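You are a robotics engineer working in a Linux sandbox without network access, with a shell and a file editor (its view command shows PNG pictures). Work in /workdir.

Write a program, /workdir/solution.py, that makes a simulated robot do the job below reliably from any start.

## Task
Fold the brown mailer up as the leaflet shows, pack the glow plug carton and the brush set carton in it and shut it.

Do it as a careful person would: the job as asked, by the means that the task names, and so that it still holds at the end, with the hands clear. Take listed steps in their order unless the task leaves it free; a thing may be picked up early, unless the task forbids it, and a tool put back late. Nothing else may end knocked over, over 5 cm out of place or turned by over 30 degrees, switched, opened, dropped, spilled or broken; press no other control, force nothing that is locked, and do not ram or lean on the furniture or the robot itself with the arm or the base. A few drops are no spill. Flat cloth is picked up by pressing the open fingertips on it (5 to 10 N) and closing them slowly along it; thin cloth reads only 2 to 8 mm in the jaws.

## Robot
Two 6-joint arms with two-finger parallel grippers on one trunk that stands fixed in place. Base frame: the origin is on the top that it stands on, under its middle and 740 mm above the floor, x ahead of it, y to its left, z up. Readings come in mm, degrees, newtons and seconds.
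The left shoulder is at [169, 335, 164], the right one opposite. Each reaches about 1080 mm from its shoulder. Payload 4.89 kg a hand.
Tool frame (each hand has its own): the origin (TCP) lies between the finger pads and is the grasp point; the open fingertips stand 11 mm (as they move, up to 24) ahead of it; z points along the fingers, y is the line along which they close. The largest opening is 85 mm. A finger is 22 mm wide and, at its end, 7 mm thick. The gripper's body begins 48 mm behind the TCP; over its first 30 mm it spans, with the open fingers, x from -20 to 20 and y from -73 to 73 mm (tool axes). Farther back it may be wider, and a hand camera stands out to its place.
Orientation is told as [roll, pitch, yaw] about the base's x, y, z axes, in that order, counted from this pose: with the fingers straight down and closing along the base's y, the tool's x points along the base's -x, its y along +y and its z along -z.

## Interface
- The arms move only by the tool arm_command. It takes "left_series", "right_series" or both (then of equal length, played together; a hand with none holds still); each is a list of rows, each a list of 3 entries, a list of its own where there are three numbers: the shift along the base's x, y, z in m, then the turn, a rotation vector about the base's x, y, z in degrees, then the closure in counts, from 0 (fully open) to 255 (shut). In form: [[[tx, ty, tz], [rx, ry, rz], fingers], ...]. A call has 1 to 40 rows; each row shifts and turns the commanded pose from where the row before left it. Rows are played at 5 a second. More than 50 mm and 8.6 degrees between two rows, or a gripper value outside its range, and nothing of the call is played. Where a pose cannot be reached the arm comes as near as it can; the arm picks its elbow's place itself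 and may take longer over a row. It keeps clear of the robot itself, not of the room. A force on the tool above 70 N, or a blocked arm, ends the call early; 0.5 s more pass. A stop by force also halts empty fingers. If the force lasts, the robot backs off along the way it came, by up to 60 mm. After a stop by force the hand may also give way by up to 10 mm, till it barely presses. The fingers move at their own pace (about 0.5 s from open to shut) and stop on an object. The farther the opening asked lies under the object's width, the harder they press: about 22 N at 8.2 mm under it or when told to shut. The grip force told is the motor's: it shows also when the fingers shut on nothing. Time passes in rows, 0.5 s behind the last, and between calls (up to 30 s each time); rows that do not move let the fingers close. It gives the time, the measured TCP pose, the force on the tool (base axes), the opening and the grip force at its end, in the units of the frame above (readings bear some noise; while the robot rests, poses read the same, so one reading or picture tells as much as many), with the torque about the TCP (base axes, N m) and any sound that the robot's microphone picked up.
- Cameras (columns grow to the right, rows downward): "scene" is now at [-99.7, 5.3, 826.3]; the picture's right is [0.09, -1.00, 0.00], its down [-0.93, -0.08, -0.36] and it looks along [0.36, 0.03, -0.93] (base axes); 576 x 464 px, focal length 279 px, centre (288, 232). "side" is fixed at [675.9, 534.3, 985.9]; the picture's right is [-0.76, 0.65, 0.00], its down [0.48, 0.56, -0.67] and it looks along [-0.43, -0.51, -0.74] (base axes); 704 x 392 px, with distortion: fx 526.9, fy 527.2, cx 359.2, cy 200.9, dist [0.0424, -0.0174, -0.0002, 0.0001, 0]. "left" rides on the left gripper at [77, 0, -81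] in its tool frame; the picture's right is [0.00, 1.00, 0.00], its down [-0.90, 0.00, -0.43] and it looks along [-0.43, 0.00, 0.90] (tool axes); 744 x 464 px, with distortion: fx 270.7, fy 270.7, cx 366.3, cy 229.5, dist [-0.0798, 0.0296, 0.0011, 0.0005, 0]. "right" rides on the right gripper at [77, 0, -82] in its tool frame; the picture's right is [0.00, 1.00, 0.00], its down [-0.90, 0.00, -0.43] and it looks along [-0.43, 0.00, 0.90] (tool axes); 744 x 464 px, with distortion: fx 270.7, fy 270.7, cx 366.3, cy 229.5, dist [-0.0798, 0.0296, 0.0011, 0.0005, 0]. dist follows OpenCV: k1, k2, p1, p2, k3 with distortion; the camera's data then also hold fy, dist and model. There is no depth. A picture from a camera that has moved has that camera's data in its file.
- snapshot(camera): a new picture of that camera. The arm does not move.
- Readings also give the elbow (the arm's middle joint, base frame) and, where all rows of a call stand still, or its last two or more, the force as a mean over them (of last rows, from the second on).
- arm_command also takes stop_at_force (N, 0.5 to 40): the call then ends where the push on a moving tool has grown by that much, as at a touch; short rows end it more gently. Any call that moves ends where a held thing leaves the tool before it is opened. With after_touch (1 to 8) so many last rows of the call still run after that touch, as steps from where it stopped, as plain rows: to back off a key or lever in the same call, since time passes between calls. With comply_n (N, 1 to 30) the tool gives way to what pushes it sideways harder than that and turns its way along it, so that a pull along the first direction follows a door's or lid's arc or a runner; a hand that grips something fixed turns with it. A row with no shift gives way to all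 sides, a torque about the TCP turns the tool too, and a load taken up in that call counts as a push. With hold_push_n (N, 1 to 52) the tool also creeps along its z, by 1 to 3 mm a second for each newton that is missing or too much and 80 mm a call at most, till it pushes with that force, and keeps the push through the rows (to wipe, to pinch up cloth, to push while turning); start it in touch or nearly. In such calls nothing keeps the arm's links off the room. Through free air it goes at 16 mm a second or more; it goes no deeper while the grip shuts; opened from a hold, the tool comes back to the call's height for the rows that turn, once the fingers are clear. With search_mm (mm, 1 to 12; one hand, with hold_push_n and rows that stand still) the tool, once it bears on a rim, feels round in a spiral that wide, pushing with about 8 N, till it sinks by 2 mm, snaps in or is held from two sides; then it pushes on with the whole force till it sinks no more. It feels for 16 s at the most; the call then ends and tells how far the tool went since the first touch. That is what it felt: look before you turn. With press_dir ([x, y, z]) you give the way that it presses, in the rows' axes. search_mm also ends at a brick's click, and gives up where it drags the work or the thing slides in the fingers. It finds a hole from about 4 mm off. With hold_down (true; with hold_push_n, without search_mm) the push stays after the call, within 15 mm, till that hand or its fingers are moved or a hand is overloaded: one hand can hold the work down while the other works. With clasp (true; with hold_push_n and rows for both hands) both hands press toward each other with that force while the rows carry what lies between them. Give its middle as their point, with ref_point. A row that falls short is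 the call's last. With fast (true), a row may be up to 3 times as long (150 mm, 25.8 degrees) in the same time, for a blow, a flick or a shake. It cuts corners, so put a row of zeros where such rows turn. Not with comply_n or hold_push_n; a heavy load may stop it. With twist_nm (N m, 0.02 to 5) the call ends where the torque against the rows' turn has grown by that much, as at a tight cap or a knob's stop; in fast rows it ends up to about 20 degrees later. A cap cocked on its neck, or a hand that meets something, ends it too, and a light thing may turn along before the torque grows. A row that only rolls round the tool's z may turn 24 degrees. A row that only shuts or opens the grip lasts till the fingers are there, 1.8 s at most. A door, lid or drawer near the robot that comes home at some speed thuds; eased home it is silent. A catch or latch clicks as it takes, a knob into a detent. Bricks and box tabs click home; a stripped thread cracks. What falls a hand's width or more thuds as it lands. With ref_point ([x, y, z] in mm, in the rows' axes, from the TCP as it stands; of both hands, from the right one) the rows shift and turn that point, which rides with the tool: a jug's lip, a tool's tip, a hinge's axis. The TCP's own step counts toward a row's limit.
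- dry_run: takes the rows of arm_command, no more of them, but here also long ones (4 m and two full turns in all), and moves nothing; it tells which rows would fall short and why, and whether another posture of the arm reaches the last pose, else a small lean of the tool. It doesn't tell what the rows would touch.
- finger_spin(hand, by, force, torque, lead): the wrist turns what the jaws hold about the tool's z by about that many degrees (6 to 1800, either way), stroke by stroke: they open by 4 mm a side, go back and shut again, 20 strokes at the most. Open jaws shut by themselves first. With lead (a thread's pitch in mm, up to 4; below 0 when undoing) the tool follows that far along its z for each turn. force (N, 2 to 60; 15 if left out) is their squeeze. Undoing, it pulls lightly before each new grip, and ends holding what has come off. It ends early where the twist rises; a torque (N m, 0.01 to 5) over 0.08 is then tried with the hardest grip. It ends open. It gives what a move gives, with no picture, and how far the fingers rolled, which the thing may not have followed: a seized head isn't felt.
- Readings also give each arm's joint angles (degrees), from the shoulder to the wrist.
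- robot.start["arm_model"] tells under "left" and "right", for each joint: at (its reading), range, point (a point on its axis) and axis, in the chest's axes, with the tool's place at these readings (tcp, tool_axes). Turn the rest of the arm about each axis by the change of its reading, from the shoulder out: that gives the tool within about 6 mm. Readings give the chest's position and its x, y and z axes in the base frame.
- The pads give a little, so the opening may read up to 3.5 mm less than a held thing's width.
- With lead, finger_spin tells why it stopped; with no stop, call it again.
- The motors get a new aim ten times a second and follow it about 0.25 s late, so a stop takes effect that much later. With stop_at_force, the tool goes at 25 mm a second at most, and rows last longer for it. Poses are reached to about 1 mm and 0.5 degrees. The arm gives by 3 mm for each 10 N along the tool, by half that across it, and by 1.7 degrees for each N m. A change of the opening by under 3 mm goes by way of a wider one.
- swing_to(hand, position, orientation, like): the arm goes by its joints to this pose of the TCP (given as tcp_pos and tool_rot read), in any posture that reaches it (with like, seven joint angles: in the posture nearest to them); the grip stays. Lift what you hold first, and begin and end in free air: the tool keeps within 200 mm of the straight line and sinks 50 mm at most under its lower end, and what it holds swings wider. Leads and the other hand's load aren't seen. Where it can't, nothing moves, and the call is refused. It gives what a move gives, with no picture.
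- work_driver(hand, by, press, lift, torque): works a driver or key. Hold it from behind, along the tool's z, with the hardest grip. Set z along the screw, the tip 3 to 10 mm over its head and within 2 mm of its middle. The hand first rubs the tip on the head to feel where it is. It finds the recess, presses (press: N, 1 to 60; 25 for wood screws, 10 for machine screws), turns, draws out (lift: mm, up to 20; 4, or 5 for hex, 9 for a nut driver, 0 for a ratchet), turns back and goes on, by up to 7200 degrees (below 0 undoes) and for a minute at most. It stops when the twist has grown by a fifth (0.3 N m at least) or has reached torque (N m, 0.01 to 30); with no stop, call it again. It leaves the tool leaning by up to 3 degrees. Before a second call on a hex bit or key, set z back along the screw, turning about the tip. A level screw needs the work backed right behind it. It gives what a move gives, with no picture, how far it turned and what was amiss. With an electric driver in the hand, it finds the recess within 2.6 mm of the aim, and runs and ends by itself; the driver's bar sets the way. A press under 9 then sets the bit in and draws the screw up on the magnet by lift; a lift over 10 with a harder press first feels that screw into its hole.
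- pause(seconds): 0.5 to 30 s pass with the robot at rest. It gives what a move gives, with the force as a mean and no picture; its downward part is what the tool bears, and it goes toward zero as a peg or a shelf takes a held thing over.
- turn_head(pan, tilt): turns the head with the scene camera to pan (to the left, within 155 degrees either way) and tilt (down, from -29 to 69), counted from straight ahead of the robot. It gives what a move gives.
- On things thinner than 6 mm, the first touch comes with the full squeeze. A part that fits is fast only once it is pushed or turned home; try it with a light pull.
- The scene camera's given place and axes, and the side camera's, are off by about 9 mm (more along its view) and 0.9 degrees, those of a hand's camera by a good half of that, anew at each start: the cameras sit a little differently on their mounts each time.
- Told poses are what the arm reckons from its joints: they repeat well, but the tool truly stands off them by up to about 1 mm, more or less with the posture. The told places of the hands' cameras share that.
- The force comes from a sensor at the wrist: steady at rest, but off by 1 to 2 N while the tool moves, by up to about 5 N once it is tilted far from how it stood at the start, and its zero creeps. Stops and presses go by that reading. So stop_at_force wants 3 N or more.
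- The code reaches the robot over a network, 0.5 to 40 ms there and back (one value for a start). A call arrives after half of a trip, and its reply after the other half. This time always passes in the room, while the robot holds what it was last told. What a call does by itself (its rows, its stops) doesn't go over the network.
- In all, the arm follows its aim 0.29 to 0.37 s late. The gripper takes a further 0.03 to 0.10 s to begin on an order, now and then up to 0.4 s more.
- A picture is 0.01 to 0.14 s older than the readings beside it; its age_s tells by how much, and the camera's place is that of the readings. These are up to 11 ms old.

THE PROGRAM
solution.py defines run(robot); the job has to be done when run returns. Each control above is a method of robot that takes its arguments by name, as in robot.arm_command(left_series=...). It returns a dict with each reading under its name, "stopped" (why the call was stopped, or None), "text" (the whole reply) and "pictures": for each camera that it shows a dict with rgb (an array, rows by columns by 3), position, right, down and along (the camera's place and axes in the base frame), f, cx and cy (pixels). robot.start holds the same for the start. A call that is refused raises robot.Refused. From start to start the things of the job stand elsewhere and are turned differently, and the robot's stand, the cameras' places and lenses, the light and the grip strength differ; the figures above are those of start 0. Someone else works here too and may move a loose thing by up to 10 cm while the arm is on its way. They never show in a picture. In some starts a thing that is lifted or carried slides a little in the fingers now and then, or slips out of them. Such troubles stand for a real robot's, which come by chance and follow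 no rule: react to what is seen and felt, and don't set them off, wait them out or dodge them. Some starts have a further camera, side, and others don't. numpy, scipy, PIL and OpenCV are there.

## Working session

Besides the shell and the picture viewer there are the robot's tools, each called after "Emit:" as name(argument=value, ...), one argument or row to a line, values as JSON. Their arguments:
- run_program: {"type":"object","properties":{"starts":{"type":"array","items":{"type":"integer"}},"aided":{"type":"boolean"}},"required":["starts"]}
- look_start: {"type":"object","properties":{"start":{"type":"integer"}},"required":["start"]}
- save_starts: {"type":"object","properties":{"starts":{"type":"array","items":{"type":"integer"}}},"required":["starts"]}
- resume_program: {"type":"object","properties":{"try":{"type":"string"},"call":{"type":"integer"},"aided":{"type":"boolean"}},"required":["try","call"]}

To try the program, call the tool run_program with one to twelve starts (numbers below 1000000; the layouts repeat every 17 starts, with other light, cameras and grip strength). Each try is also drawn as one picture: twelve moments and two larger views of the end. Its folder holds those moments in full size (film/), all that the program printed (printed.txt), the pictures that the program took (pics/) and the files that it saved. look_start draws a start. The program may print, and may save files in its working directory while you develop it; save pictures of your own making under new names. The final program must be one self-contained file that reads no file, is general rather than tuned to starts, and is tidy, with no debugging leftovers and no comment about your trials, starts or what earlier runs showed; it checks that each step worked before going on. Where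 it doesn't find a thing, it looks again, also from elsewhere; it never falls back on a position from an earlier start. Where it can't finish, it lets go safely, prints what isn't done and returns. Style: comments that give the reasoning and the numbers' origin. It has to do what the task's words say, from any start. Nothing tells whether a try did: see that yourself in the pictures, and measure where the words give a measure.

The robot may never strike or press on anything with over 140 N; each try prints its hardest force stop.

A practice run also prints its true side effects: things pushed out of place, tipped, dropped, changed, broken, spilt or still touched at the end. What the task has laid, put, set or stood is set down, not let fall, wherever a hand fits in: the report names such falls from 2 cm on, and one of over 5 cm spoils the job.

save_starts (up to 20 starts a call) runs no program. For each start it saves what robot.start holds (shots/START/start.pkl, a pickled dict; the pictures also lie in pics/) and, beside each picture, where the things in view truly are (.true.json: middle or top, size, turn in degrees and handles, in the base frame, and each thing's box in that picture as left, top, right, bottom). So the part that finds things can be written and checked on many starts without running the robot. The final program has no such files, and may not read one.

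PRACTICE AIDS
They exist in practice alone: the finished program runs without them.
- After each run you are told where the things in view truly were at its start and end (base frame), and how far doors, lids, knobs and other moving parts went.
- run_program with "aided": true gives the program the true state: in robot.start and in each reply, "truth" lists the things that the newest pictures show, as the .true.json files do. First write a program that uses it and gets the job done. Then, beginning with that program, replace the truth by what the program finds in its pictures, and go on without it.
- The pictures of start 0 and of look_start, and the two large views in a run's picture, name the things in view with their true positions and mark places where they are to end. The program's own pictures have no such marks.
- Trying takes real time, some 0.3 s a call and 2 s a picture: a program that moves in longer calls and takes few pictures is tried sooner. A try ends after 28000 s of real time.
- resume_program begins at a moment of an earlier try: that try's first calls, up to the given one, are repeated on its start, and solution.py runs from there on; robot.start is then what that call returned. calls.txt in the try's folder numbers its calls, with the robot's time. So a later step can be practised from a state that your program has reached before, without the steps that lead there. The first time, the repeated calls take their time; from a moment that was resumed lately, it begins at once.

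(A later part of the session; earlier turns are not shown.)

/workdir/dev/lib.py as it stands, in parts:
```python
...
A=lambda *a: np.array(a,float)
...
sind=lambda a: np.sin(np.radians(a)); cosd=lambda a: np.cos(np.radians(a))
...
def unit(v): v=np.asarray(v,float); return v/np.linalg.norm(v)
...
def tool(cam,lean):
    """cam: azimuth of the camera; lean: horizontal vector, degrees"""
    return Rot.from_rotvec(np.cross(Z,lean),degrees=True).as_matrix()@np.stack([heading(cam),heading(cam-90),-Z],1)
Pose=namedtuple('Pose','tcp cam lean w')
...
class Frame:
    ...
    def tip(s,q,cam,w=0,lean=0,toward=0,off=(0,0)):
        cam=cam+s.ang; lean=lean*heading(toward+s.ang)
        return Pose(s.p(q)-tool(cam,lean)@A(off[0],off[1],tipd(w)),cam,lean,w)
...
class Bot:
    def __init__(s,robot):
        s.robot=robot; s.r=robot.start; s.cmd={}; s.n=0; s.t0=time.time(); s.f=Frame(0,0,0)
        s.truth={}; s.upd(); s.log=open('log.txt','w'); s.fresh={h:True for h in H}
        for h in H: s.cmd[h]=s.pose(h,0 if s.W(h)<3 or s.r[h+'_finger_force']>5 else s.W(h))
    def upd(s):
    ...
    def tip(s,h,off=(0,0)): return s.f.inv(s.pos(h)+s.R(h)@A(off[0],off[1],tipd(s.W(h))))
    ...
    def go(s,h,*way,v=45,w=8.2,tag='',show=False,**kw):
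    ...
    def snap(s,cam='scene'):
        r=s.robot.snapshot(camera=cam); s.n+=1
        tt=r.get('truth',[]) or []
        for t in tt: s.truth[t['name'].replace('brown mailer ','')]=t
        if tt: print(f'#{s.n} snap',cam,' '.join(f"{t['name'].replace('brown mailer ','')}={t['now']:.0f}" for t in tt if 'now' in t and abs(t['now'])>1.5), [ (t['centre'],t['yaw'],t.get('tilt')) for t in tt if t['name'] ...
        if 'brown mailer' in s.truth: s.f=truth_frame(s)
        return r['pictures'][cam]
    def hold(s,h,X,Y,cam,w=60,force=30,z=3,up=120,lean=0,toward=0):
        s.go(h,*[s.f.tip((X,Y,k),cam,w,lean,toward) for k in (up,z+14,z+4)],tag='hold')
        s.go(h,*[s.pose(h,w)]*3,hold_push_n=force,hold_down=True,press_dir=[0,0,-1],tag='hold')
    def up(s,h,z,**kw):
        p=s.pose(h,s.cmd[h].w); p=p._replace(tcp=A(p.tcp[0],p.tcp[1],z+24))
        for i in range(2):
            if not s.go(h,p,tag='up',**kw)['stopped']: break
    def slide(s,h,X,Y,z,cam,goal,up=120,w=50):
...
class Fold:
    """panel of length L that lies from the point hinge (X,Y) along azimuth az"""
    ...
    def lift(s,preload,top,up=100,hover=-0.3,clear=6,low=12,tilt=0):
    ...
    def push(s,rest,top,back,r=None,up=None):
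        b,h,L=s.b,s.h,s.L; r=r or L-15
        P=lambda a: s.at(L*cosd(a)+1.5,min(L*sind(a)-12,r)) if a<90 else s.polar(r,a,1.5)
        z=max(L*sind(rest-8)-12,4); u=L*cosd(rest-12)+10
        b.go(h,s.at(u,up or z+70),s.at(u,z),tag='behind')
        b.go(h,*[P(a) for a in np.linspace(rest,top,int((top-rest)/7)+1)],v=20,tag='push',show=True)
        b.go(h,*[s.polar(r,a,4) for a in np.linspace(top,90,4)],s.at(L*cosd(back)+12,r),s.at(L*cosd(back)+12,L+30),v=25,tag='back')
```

View /workdir/pics/t.png

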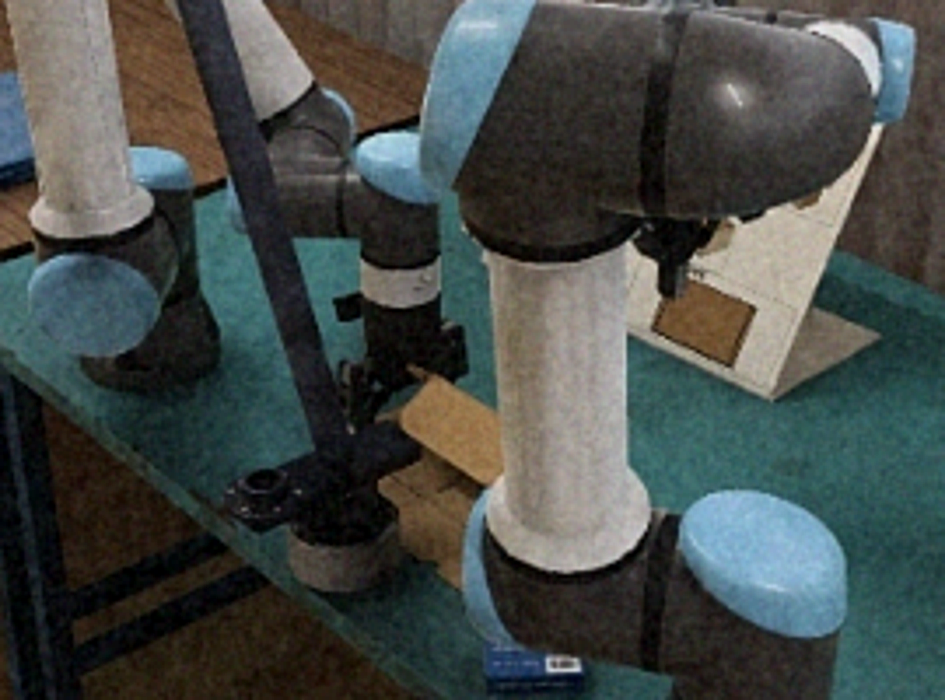

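```bash
cd /workdir; cat > solution.py <<'E'
import sys; sys.path.insert(0,'/workdir/dev')
from lib import *
def run(robot):
    b=Bot(robot); b.snap()
    b.slide('right',225,-20,25,-90,Frame(165,-85,0))
    b.snap('scene')
    b.hold('left',-42,-10,180,w=80)
    t=Fold(b,'right',(54,-55),0,172)
    t.lift(4,85,clear=24,low=20,tilt=15)
    b.up('left',100)
    b.hold('left',0,208,90,w=70)
    t=Fold(b,'right',(54,-40),0,171); t.cam=-90; t.off=(0,7)
    t.push(33,142,70)
    b.snap('scene')
    b.up('left',230)
    f=b.f
    b.go('right',f.tip((130,-40,230),-90),f.tip((-20,-10,230),-90,70),f.tip((-20,0,230),180,70),f.tip((-10,0,15),180,70))
    b.go('right',f.tip((46+90,0,15),180,70),v=15,show=True)
    b.go('right',f.tip((80,0,15),180,70),f.tip((70,0,150),180,70),f.tip((-40,-45,150),180,0))
    b.snap('scene')
    b.hold('left',5,-15,0-180,w=80,up=230)
    t=Fold(b,'right',(-54,-45),180,65,True)
    t.lift(7,70,tilt=15)
    b.up('left',150)
    b.hold('left',0,208,90,w=70,up=150)
    t=Fold(b,'right',(-54,-45),180,65); t.cam=-90; t.off=(0,-7)
    t.push(30,138,70)
    b.snap('side')
    b.snap('scene')
E
```

```text
(no output)
```

Emit:
resume_program(
  try="017_start12",
  call=20,
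  aided=true,
)

```text
start 12: the program ran to its end; ended at 138 s after 47 calls; force stops 0; side effects: post box left inner is still touched; picture: runs/022_start12/film.png
truly, at the start (base frame, mm): brown mailer middle [168.0, 50.0, 2.0], turned -101.0 degrees; glow plug carton middle [295.0, 311.0, 9.0], turned -126.0 degrees; brown mailer inside top [172.0, 50.0, 3.0], turned -101.0 degrees; brush set carton middle [22.0, -226.0, 10.0], turned -38.0 degrees; leaflet middle [571.0, 148.0, 133.0], turned -87.0 degrees; pen pot middle [710.0, 500.0, 49.0], turned -90.0 degrees; brown mailer tuck flap middle [416.0, 2.0, 2.0], turned to -0.0 degrees (shut 90.0, open 0.0); brown mailer lid middle [337.0, 18.0, 2.0], turned to -0.0 degrees (shut 90.0, open 0.0); brown mailer right lid wing middle [317.0, -84.0, 2.0], turned to 0.0 degrees (shut 90.0, open 0.0); brown mailer left lid wing middle [356.0, 119.0, 2.0], turned to 0.0 degrees (shut 90.0, open 0.0); brown mailer left inner wall middle [206.0, 241.0, 2.0], turned to 0.0 degrees (shut 90.0, open 0.0); notebook middle [660.0, -320.0, 7.0], turned -102.0 degrees
truly, at the end (base frame, mm): brown mailer middle [251.0, -88.0, 2.0], turned -90.0 degrees; glow plug carton middle [295.0, 311.0, 9.0], turned -126.0 degrees; brown mailer inside top [255.0, -88.0, 3.0], turned -90.0 degrees; brush set carton middle [22.0, -226.0, 10.0], turned -38.0 degrees; brown mailer left inner wall middle [253.0, 107.0, 1.0], turned to 0.4 degrees (shut 90.0, open 0.0); brown mailer left wall top middle [252.0, 71.0, 2.0], turned to -0.4 degrees (shut 90.0, open 0.0); brown mailer left outer wall middle [252.0, 36.0, 2.0], turned to -0.0 degrees (shut 90.0, open 0.0); brown mailer left back ear middle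 [324.0, 23.0, 27.0], turned to -1.1 degrees (shut 90.0, open 0.0); brown mailer front wall middle [165.0, -87.0, 2.0], turned to 0.1 degrees (shut 90.0, open 0.0); brown mailer left front ear middle [167.0, 24.0, 2.0], turned to 0.1 degrees (shut 90.0, open 0.0); brown mailer right front ear middle [165.0, -199.0, 2.0], turned to 0.2 degrees (shut 90.0, open 0.0); brown mailer right outer wall middle [250.0, -211.0, 2.0], turned to 0.0 degrees (shut 90.0, open 0.0); brown mailer left lid wing middle [371.0, 15.0, 99.0], turned to 0.4 degrees (shut 90.0, open 0.0); brown mailer right wall top middle [250.0, -247.0, 2.0], turned to 0.1 degrees (shut 90.0, open 0.0); brown mailer back wall middle [324.0, -88.0, 29.0], turned to 55.6 degrees (shut 90.0, open 0.0); brown mailer right back ear middle [322.0, -200.0, 27.0], turned to -1.1 degrees (shut 90.0, open 0.0)
truly, parts that move: brown mailer tuck flap turns from 90 (shut) to 0 (open) degrees: -0 at the start, -0 to 157.1 on the way, 79.7 at the end; brown mailer lid turns from 90 (shut) to 0 (open) degrees: -0 at the start, -0 to 12.1 on the way, 1.7 at the end; brown mailer right lid wing turns from 90 (shut) to 0 (open) degrees: 0 at the start, 0 to 0.2 on the way, 0.2 at the end; brown mailer left lid wing turns from 90 (shut) to 0 (open) degrees: 0 at the start, 0 to 0.4 on the way, 0.4 at the end; brown mailer left inner wall turns from 90 (shut) to 0 (open) degrees: 0 at the start, 0 to 0.4 on the way, 0.4 at the end; brown mailer back wall turns from 90 (shut) to 0 (open) degrees: -0.1 at the start, -0.1 to 135.4 on the way, 55.6 at the end; brown mailer left back ear turns from 90 (shut) to 0 (open) degrees: 0.2 at the start, -1.2 to 0.4 on the way, -1.1 at the end; brown mailer right back ear turns from 90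 (shut) to 0 (open) degrees: 0.2 at the start, -1.2 to 0.2 on the way, -1.1 at the end
#1 snap scene tuck flap=81 [([168.0, 51.0, 2.0], -101.0, 0)]
#4 45s pinch r tip[225.4 -19.6  25.7] e[ 0.3  0.2 -0.1] F[ 0.2 -0.3  0.9] w2.8 gap(185, 'elbow-pole') el118 j7 42 
#5 47s slide r tip[ 247.5 -111.    26. ] e[-0.2 -0.2  0.5] F[-0.2  0.3  0.6] w3.2 gap(196, 'elbow-pole') el128 j7 63 
#8 snap scene tuck flap=81 [([166.0, -86.0, 2.0], -90.0, 0)]
edge off -0.9 z0 0.8
#14 66s preload r tip[235.3 -55.6   0.9] e[ 2.9 -0.6  0.9] F[9.8 0.8 0.8] w0.0 gap(104, 'w2-w3') el132 j7 22 
#15 70s lift r tip[ 80.1 -55.4 167.5] e[ 0.2 -0.5  0.8] F[1.8 1.1 1.6] w0.0 gap(26, 'cam-w3') el131 j7 26 
#22 88s push r tip[-60.5 -40.2  98.3] e[ 0.4 -0.4 -0.5] F[1.3 0.4 1.8] w0.0 gap(109, 'f2-bracket') el143 j7 65 
#24 snap scene tuck flap=81 lid=2 back wall=65 [([166.0, -86.0, 2.0], -91.0, 0)]
#28 102s  r tip[135.3  -0.2  15.7] e[-0.7 -0.3  0.4] F[-1.3 -0.2  1. ] w70.8 gap(57, 'cam-bracket') el144 j7 51 
#30 snap scene back wall=56 tuck flap=80 lid=2 [([251.0, -88.0, 2.0], -90.0, 0)]
#34 114s table r tip[-136.6  -44.8   13.8] e[-0.7  0.3 18.3] F[-0.6 -0.6  0.8] w0.0 gap(7, 'w3-cam') el154 j7 52 stopped in row 2 (right hand): the force on the tool changed by as much as was asked (hand on the other arm); the commanded pose now lies on the row's line, as far along as the tool got
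#35 115s edge r tip[-136.1  -44.8   13.7] e[-14.2   0.2   0.2] F[-0.1 -0.1  0.9] w0.0 gap(2, 'w3-cam') el152 j7 52 stopped in row 2 (right hand): the force on the tool changed by as much as was asked (hand on the other arm); the commanded pose now lies on the row's line, as far along as the tool got
edge off 6.1 z0 13.8
#36 116s preload r tip[-129.8  -45.3   12.7] e[-0.5 -0.3 -0.3] F[-0.2 -0.3  0.3] w0.0 gap(7, 'w3-cam') el152 j7 51 
#37 119s lift r tip[-91.7 -44.9  66.5] e[0.3 0.  0.1] F[-1.  -0.1  0.5] w0.0 gap(-1, 'f1-cam') el152 j7 56 
#44 136s push r tip[-25.1 -44.3  36.6] e[-0.3  0.8  0.5] F[-0.6 -0.2  0.5] w0.0 gap(100, 'knuckle-bracket') el151 j7 54 
#46 snap side back wall=56 [([251.0, -88.0, 2.0], -90.0, 0)]
#47 snap scene back wall=56 [([251.0, -88.0, 2.0], -90.0, 0)]
```

```bash
cd /workdir; cat >> dev/lib.py <<'E'

def fold_ear(b,h,sx,sy,top=140,lean=28,xw=58):
    f=b.f; T=lambda X,Y,z: f.tip((sx*X,sy*Y,z),sy*90,0,lean,sy*90)
    along=lambda X,Y,z,d: T(X,Y+d*sind(lean),z+d*cosd(lean))
    x0=xw+32
    b.go(h,T(x0,165,110),T(x0,150,24),T(x0,128,24),tag='ear0')
    way=[T(xw-38*sind(a),87+38*cosd(a),24) for a in np.arange(-15,top-17,12)]
    b.go(h,*way,v=15,tag='ear',show=True)
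    b.go(h,T(14,90,24),T(8,125,24),T(8,150,110),v=25,tag='ear2')

def roll(b,h,sy,rest=35,X=-10,lean=0,cam=180):
    f=b.f; w=42
    def T(Y,z,w=w): return f.tip((X,sy*(Y+w/2+3.5),z),cam,w,lean,180)   # Y: middle of the inner fingertip
    L=135
    b.go(h,T(90+L*cosd(rest-12)+15,150),T(90+L*cosd(rest-12)+15,L*sind(rest-8)-12),tag='behind')
    way=[T(90.5+L*cosd(a)+7,min(L*sind(a)-12,108)) for a in np.arange(rest,91,11)]
    b.go(h,*way,v=20,tag='raise',show=True); b.snap('side')
    way=[T(87-36*sind(a)+5*cosd(a),67+36*cosd(a)+3*sind(a)) for a in np.arange(0,91,15)]
    b.go(h,*way,v=20,tag='over',show=True); b.snap('side')
    b.go(h,T(51.5,55),T(53,40),T(56,28),v=8,tag='down',show=True); b.snap('side')
    way=[f.tip((X,sy*(96-k/2),28),cam,k,lean,180) for k in (34,28,22,17)]
    b.go(h,*way,tag='close',show=True); b.snap('side')
    b.go(h,*[f.tip((X,sy*87.5,28),cam,0,lean,180)]*3,tag='pinch',show=True); b.snap('side')
    b.go(h,*[f.tip((X,sy*87.5,30),cam,25,lean,180)]*2,f.tip((X-120*sind(lean),sy*87.5,150),cam,25,lean,180),tag='off',show=True)

class Fake:
    class Refused(Exception): pass
    def __init__(s,frame,poses,leaflet=None):
        s.p={h:[p.tcp.copy(),tool(p.cam,p.lean),p.w] for h,p in poses.items()}; s.t=0
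        s.start=s.read(); s.start['truth']=[dict(name='brown mailer',centre=list(frame.o),yaw=frame.ang-90)]+([dict(name='leaflet',centre=leaflet[:2],yaw=leaflet[2])] if leaflet else [])
    def read(s):
        r=dict(stopped=None,text='',time=s.t,pictures={c:None for c in('scene','side','left','right')})
        for h,(p,R,w) in s.p.items():
            r.update({h+'_tcp_pos':p.copy(),h+'_tool_rot':Rot.from_matrix(R@np.diag([-1.,1,-1])).as_euler('xyz',degrees=True),h+'_force':[0,0,1.5],h+'_gripper_width':round(w),h+'_finger_force':0})
        return r
    def snapshot(s,camera): return s.read()
    def arm_command(s,left_series=None,right_series=None,**kw):
        for h,rows in (('left',left_series),('right',right_series)):
            for d,rv,c in rows or []:
                P=s.p[h]; P[0]=P[0]+1000*np.array(d); P[1]=Rot.from_rotvec(rv,degrees=True).as_matrix()@P[1]; P[2]=85.2*(1-c/255); s.t+=.2
            if rows and 'stop_at_force' in kw: P[0]=P[0]-6*unit(d)
        return s.read()
E
cat > dev/dry.py <<'E'
"""python3 dev/dry.py x y ang : plays solution.py without physics, prints tight spots"""
import sys,os,runpy,io,contextlib,re
sys.path.insert(0,'/workdir/dev'); os.chdir('/tmp')
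import lib; from lib import *
x,y,a=map(float,sys.argv[1:4])
lib.Bot.snap=lambda s,cam=None: None
rb=Fake(Frame(x,y,a),{'left':Pose(A(300,200,260),90,A(0,0,0),0),'right':Pose(A(300,-200,260),-90,A(0,0,0),0)},(571,148,-87))
with contextlib.redirect_stdout(io.StringIO()): runpy.run_path('/workdir/solution.py')['run'](rb)
for l in open('log.txt'):
    g,el,j7=map(int,re.search(r"gap\((-?\d+).* el(\d+) j7 (\d+)",l).groups())
    if g<12 or el>153 or j7>165: print(re.sub(r' e\[.*?\] F\[.*?\]','',l.strip()))
print('end',rb.t)
E
cat > solution.py <<'E'
import sys; sys.path.insert(0,'/workdir/dev')
from lib import *
def run(robot):
    b=Bot(robot); b.snap(); f=b.f
    b.go('right',f.tip((-120,-100,150),-90))
    b.hold('left',20,5,90,w=30,up=230)
    t=Fold(b,'right',(-54,-40),180,65,True)
    t.lift(7,70,tilt=15)
    b.up('left',150)
    b.hold('left',0,195,90,w=70,up=150)
    t=Fold(b,'right',(-54,-45),180,65); t.cam=-90; t.off=(0,-7)
    t.push(30,160,80)
    b.snap('side')
    b.up('left',150)
    b.snap('scene')
    b.hold('right',-10,-50,180,w=50,up=150)
    fold_ear(b,'left',-1,1)
    b.snap('scene')
    fold_ear(b,'left',1,1,xw=66)
    b.snap('scene')
    b.snap('left')
E
python3 dev/dry.py 251 -88 0; tail -18 runs/022_start12/calls.txt | head -3
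```

```text
#2 5s hold l tip[20.  5.  7.] w30 gap(-53, 'f1-foot') el135 j7 65
#3 5s hold l tip[20.  5.  7.] w30 gap(-53, 'f1-foot') el135 j7 13
#7 11s preload r tip[-121.   -40.     0.7] w0 gap(11, 'w3-bracket') el135 j7 97
#8 13s lift r tip[-83.9 -40.   54.1] w0 gap(4, 'f1-bracket') el134 j7 102
#10 14s up l tip[ 20.    5.  150.9] w30 gap(-49, 'f1-foot') el133 j7 13
#11 16s hold l tip[  0. 195.   7.] w70 gap(61, 'w3-pole') el161 j7 20
#12 17s hold l tip[  0. 195.   7.] w70 gap(121, 'w3-foot') el161 j7 20
#13 20s behind r tip[-132.8  -45.    13.8] w0 gap(6, 'knuckle-bracket') el134 j7 95
#14 23s push r tip[-14.5 -45.   20. ] w0 gap(-19, 'w2-pole') el139 j7 9
#15 25s back r tip[-84.3 -45.   96.5] w0 gap(-19, 'w3-pole') el139 j7 9
#16 26s up l tip[  0.  195.  158.2] w70 gap(132, 'w3-pole') el157 j7 20
#17 29s hold r tip[-10. -50.   7.] w50 gap(-45, 'knuckle-bracket') el141 j7 80
#18 29s hold r tip[-10. -50.   7.] w50 gap(-45, 'knuckle-bracket') el141 j7 80
#19 31s ear0 l tip[-90. 128.  24.] w0 gap(103, 'f1-bracket') el169 j7 16
#20 33s ear l tip[-24.1  69.7  24. ] w0 gap(22, 'f2-foot') el170 j7 15
#21 35s ear2 l tip[ -8. 150. 110.] w0 gap(39, 'f1-foot') el173 j7 28
#22 36s ear0 l tip[ 98. 128.  24.] w0 gap(108, 'f1-foot') el171 j7 98
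#23 38s ear l tip[32.1 69.7 24. ] w0 gap(25, 'f2-foot') el172 j7 57
#24 40s ear2 l tip[  8. 150. 110.] w0 gap(39, 'f1-foot') el173 j7 37
end 40.00000000000003
50 104.0 s snapshot
51 108.4 s arm_command
52 110.4 s arm_command
```

```bash
cd /workdir; sed -i "s/        for h in H: s.cmd\[h\]=s.pose(h,0 if/        if 'brown mailer' in s.truth: s.f=truth_frame(s)\n&/" dev/lib.py; python3 dev/dry.py 251 -88 0
```

```text
#19 29s ear0 l tip[-90. 128.  24.] w0 gap(74, 'knuckle-bracket') el161 j7 55
#20 32s ear l tip[-24.1  69.7  24. ] w0 gap(61, 'f2-knuckle') el157 j7 53
end 38.80000000000001
```

```bash
cd /workdir; sed -i "s/fold_ear(b,'left',-1,1)/fold_ear(b,'left',-1,1,lean=10,xw=56)/" solution.py; python3 dev/dry.py 251 -88 0
```

```text
end 38.60000000000001
```

Emit:
resume_program(
  try="022_start12",
  call=50,
  aided=true,
)

```text
start 12: the program crashed; ended at 120 s after 9 calls; force stops 1, the hardest at 70 N; side effects: post box is still touched; picture: runs/023_start12/film.png
truly, at the start (base frame, mm): brown mailer middle [168.0, 50.0, 2.0], turned -101.0 degrees; glow plug carton middle [295.0, 311.0, 9.0], turned -126.0 degrees; brown mailer inside top [172.0, 50.0, 3.0], turned -101.0 degrees; brush set carton middle [22.0, -226.0, 10.0], turned -38.0 degrees; leaflet middle [571.0, 148.0, 133.0], turned -87.0 degrees; pen pot middle [710.0, 500.0, 49.0], turned -90.0 degrees; brown mailer tuck flap middle [416.0, 2.0, 2.0], turned to -0.0 degrees (shut 90.0, open 0.0); brown mailer lid middle [337.0, 18.0, 2.0], turned to -0.0 degrees (shut 90.0, open 0.0); brown mailer right lid wing middle [317.0, -84.0, 2.0], turned to 0.0 degrees (shut 90.0, open 0.0); brown mailer left lid wing middle [356.0, 119.0, 2.0], turned to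 0.0 degrees (shut 90.0, open 0.0); brown mailer left inner wall middle [206.0, 241.0, 2.0], turned to 0.0 degrees (shut 90.0, open 0.0); notebook middle [660.0, -320.0, 7.0], turned -102.0 degrees
truly, at the end (base frame, mm): brown mailer middle [253.0, -88.0, 2.0], turned -90.0 degrees; glow plug carton middle [295.0, 311.0, 9.0], turned -126.0 degrees; brown mailer inside top [257.0, -88.0, 3.0], turned -90.0 degrees; brush set carton middle [22.0, -226.0, 10.0], turned -38.0 degrees; brown mailer back wall middle [325.0, -88.0, 29.0], turned to 55.8 degrees (shut 90.0, open 0.0); brown mailer front wall middle [167.0, -88.0, 2.0], turned to 0.0 degrees (shut 90.0, open 0.0); brown mailer right front ear middle [168.0, -199.0, 2.0], turned to 0.2 degrees (shut 90.0, open 0.0); brown mailer left back ear middle [325.0, 23.0, 27.0], turned to -1.2 degrees (shut 90.0, open 0.0); brown mailer left outer wall middle [253.0, 35.0, 2.0], turned to 0.3 degrees (shut 90.0, open 0.0); brown mailer lid middle [372.0, -89.0, 99.0], turned to 1.6 degrees (shut 90.0, open 0.0); brown mailer right back ear middle [325.0, -200.0, 27.0], turned to -1.2 degrees (shut 90.0, open 0.0); brown mailer right outer wall middle [253.0, -212.0, 2.0], turned to 0.1 degrees (shut 90.0, open 0.0); brown mailer left front ear middle [168.0, 23.0, 2.0], turned to 0.2 degrees (shut 90.0, open 0.0); brown mailer left wall top middle [253.0, 71.0, 2.0], turned to -0.4 degrees (shut 90.0, open 0.0); brown mailer left lid wing middle [372.0, 15.0, 100.0], turned to 0.4 degrees (shut 90.0, open 0.0); brown mailer right lid wing middle [371.0, -192.0, 100.0], turned to 0.2 degrees (shut 90.0, open 0.0)
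truly, parts that move: brown mailer tuck flap turns from 90 (shut) to 0 (open) degrees: -0 at the start, -0 to 94.4 on the way, 79.8 at the end; brown mailer lid turns from 90 (shut) to 0 (open) degrees: -0 at the start, -0 to 12.1 on the way, 1.6 at the end; brown mailer right lid wing turns from 90 (shut) to 0 (open) degrees: 0 at the start, 0 to 0.2 on the way, 0.2 at the end; brown mailer left lid wing turns from 90 (shut) to 0 (open) degrees: 0 at the start, 0 to 0.4 on the way, 0.4 at the end; brown mailer left inner wall turns from 90 (shut) to 0 (open) degrees: 0 at the start, 0 to 0.4 on the way, 0.4 at the end; brown mailer left front ear turns from 90 (shut) to 0 (open) degrees: 0 at the start, 0 to 0.2 on the way, 0.2 at the end; brown mailer left outer wall turns from 90 (shut) to 0 (open) degrees: 0 at the start, 0 to 0.3 on the way, 0.3 at the end; brown mailer left wall top turns from 90 (shut) to 0 (open) degrees: -0 at the start, -0.4 to -0 on the way, -0.4 at the end
#1 snap scene back wall=56 tuck flap=80 lid=2 [([251.0, -88.0, 2.0], -90.0, 0)]
edge off 0.7 z0 0.6
#8 120s preload r tip[-128.9  -40.8    0.6] e[-5.  -0.8  0.8] F[-0.1 -0.3  0.8] w0.0 gap(52, 'w3-knuckle') el153 j7 51 stopped in row 2 (left hand): the force on the tool passed its limit at 70 N (the readings are from after the stop)
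#9 snap scene back wall=56 lid=2 [([253.0, -88.0, 2.0], -90.0, 0)]
Traceback (most recent call last):
  File "solution.py", line 8, in run
    t.lift(7,70,tilt=15)
    ~~~~~~^^^^^^^^^^^^^^
  File "/workdir/dev/lib.py", line 138, in lift
    b.go(h,s.at(L-preload,z0-0.5),v=4,tag='preload',show=True)
    ~~~~^^^^^^^^^^^^^^^^^^^^^^^^^^^^^^^^^^^^^^^^^^^^^^^^^^^^^^
  File "/workdir/dev/lib.py", line 95, in go
    if 'passed its limit' in ex or 'blocked' in ex: s.snap(); raise Exception('abort')
                                                              ^^^^^^^^^^^^^^^^^^^^^^^^
Exception: abort
```

```bash
cd /workdir; cut -c1-200 runs/023_start12/log.txt; grep hold runs/02[12]*/log.txt runs/017*/log.txt| cut -c1-150
```

```text
#2 107s  r tip[-120.5 -100.2  149.9] e[-0.6 -0.2 -0.1] F[ 0.  -0.2 -0.2] w0.0 gap(132, 'knuckle-pole') el141 j7 51 
#3 110s hold l tip[20.6  5.4  7.8] e[0.6 0.3 0.8] F[-0.6 -0.3  0.3] w30.4 gap(80, 'knuckle-w3') el122 j7 43 
#4 112s hold l tip[21.   5.5  3. ] e[ 0.4  0.2 -4.9] F[-1.8  6.8 28.5] w31.6 gap(82, 'w3-knuckle') el114 j7 37 
#5 116s over r tip[-136.3  -39.5   13.7] e[-0.3  0.5  0.2] F[ 0.1 -0.3  0.3] w0.0 gap(68, 'w3-knuckle') el152 j7 53 
#6 118s table r tip[-135.6  -39.7    0.6] e[0.4 0.3 5.1] F[ 0.  -0.8  1.5] w0.0 gap(62, 'w3-knuckle') el153 j7 53 stopped in row 5 (right hand): touch
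#7 119s edge r tip[-130.7  -40.5    0.7] e[-8.5 -0.5  0.4] F[-0.1 -0.4  0.4] w0.0 gap(51, 'w3-knuckle') el153 j7 53 stopped in row 6 (right hand): touch
#8 120s preload r tip[-128.9  -40.8    0.6] e[-5.  -0.8  0.8] F[-0.1 -0.3  0.8] w0.0 gap(52, 'w3-knuckle') el153 j7 51 stopped in row 2 (left hand): the force on the tool passed its limit at 70 N (the
runs/021_start12/log.txt:#5 75s hold l tip[ -0.8 184.6   8.2] e[-0.7 -0.5  1. ] F[-0.3  0.1  1. ] w80.4 gap(44, 'cam-pole') el151 j7 57 
runs/021_start12/log.txt:#6 77s hold l tip[ -0.1 184.6   2.9] e[ 0.7  0.1 -6.7] F[-1.1  5.8 26.7] w84.0 gap(103, 'knuckle-bracket') el150 j7 45 
runs/022_start12/log.txt:#9 53s hold l tip[-41.9 -10.3   7.5] e[ 0.1 -0.3  0.6] F[-0.6 -0.2  1.2] w79.6 gap(39, 'cam-pole') el137 j7 68 
runs/022_start12/log.txt:#10 55s hold l tip[-42.2 -10.8   3.1] e[-0.3 -0.5 -6.4] F[-2.3  1.5 22.6] w84.8 gap(43, 'cam-bracket') el119 j7 68 
runs/022_start12/log.txt:#19 76s hold l tip[  0.  208.8   7.5] e[-0.1  0.8  0.3] F[-0.9  0.1  0.7] w70.4 gap(44, 'cam-pole') el150 j7 59 
runs/022_start12/log.txt:#20 78s hold l tip[  0.6 208.7   3. ] e[ 0.7 -0.1 -5.9] F[-3.5  7.1 28.4] w74.8 gap(102, 'knuckle-bracket') el150 j7 45 
runs/022_start12/log.txt:#31 108s hold l tip[  5.7 -14.3   7.7] e[0.7 0.7 0.5] F[-0.5  0.2  0.6] w80.4 gap(-5, 'cam-w3') el124 j7 56 
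runs/022_start12/log.txt:#32 110s hold l tip[  6.  -15.7   3.2] e[ 0.3 -1.5 -6.4] F[-4.1  2.5 23.8] w85.2 gap(40, 'w2-w3') el113 j7 55 
runs/022_start12/log.txt:#41 126s hold l tip[  0.3 207.2   8.5] e[ 0.3 -0.8  1.3] F[-0.6  0.4  0.6] w70.4 gap(65, 'knuckle-w3') el145 j7 55 
runs/022_start12/log.txt:#42 128s hold l tip[  1.4 207.2   2.7] e[ 1.1  0.  -7.3] F[-2.3  5.2 25. ] w75.2 gap(162, 'knuckle-bracket') el144 j7 55 
runs/017_start12/log.txt:#1 4s hold l tip[139.4   0.2   7.3] e[-0.6  0.2  0.2] F[0.1 0.1 1.3] w60.4 gap(136, 'cam-bracket') el134 j7 34 
runs/017_start12/log.txt:#2 6s hold l tip[139.7  -0.2   5.1] e[ 0.5 -0.4 -2.8] F[-3.7  0.5 26.6] w63.2 gap(135, 'cam-bracket') el134 j7 34 
runs/017_start12/log.txt:#12 23s hold l tip[135.5  60.2   6.7] e[ 0.4  0.1 -0.2] F[-0.2  0.2  0.3] w29.6 gap(9, 'w3-cam') el135 j7 66 
runs/017_start12/log.txt:#13 24s hold l tip[136.6  60.    2.8] e[ 1.3 -0.2 -4.2] F[-2.8  4.3 29.4] w32.0 gap(12, 'w3-cam') el135 j7 66 
runs/017_start12/log.txt:#28 52s hold l tip[-41.9 -20.2   7.9] e[ 0.1 -0.2  0.7] F[ 0.1 -0.1  1. ] w60.8 gap(29, 'cam-bracket') el137 j7 67 
runs/017_start12/log.txt:#29 54s hold l tip[-41.4 -21.    3.3] e[ 0.5 -0.9 -5.2] F[-3.2  2.6 27.2] w63.2 gap(30, 'cam-bracket') el121 j7 68 
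```

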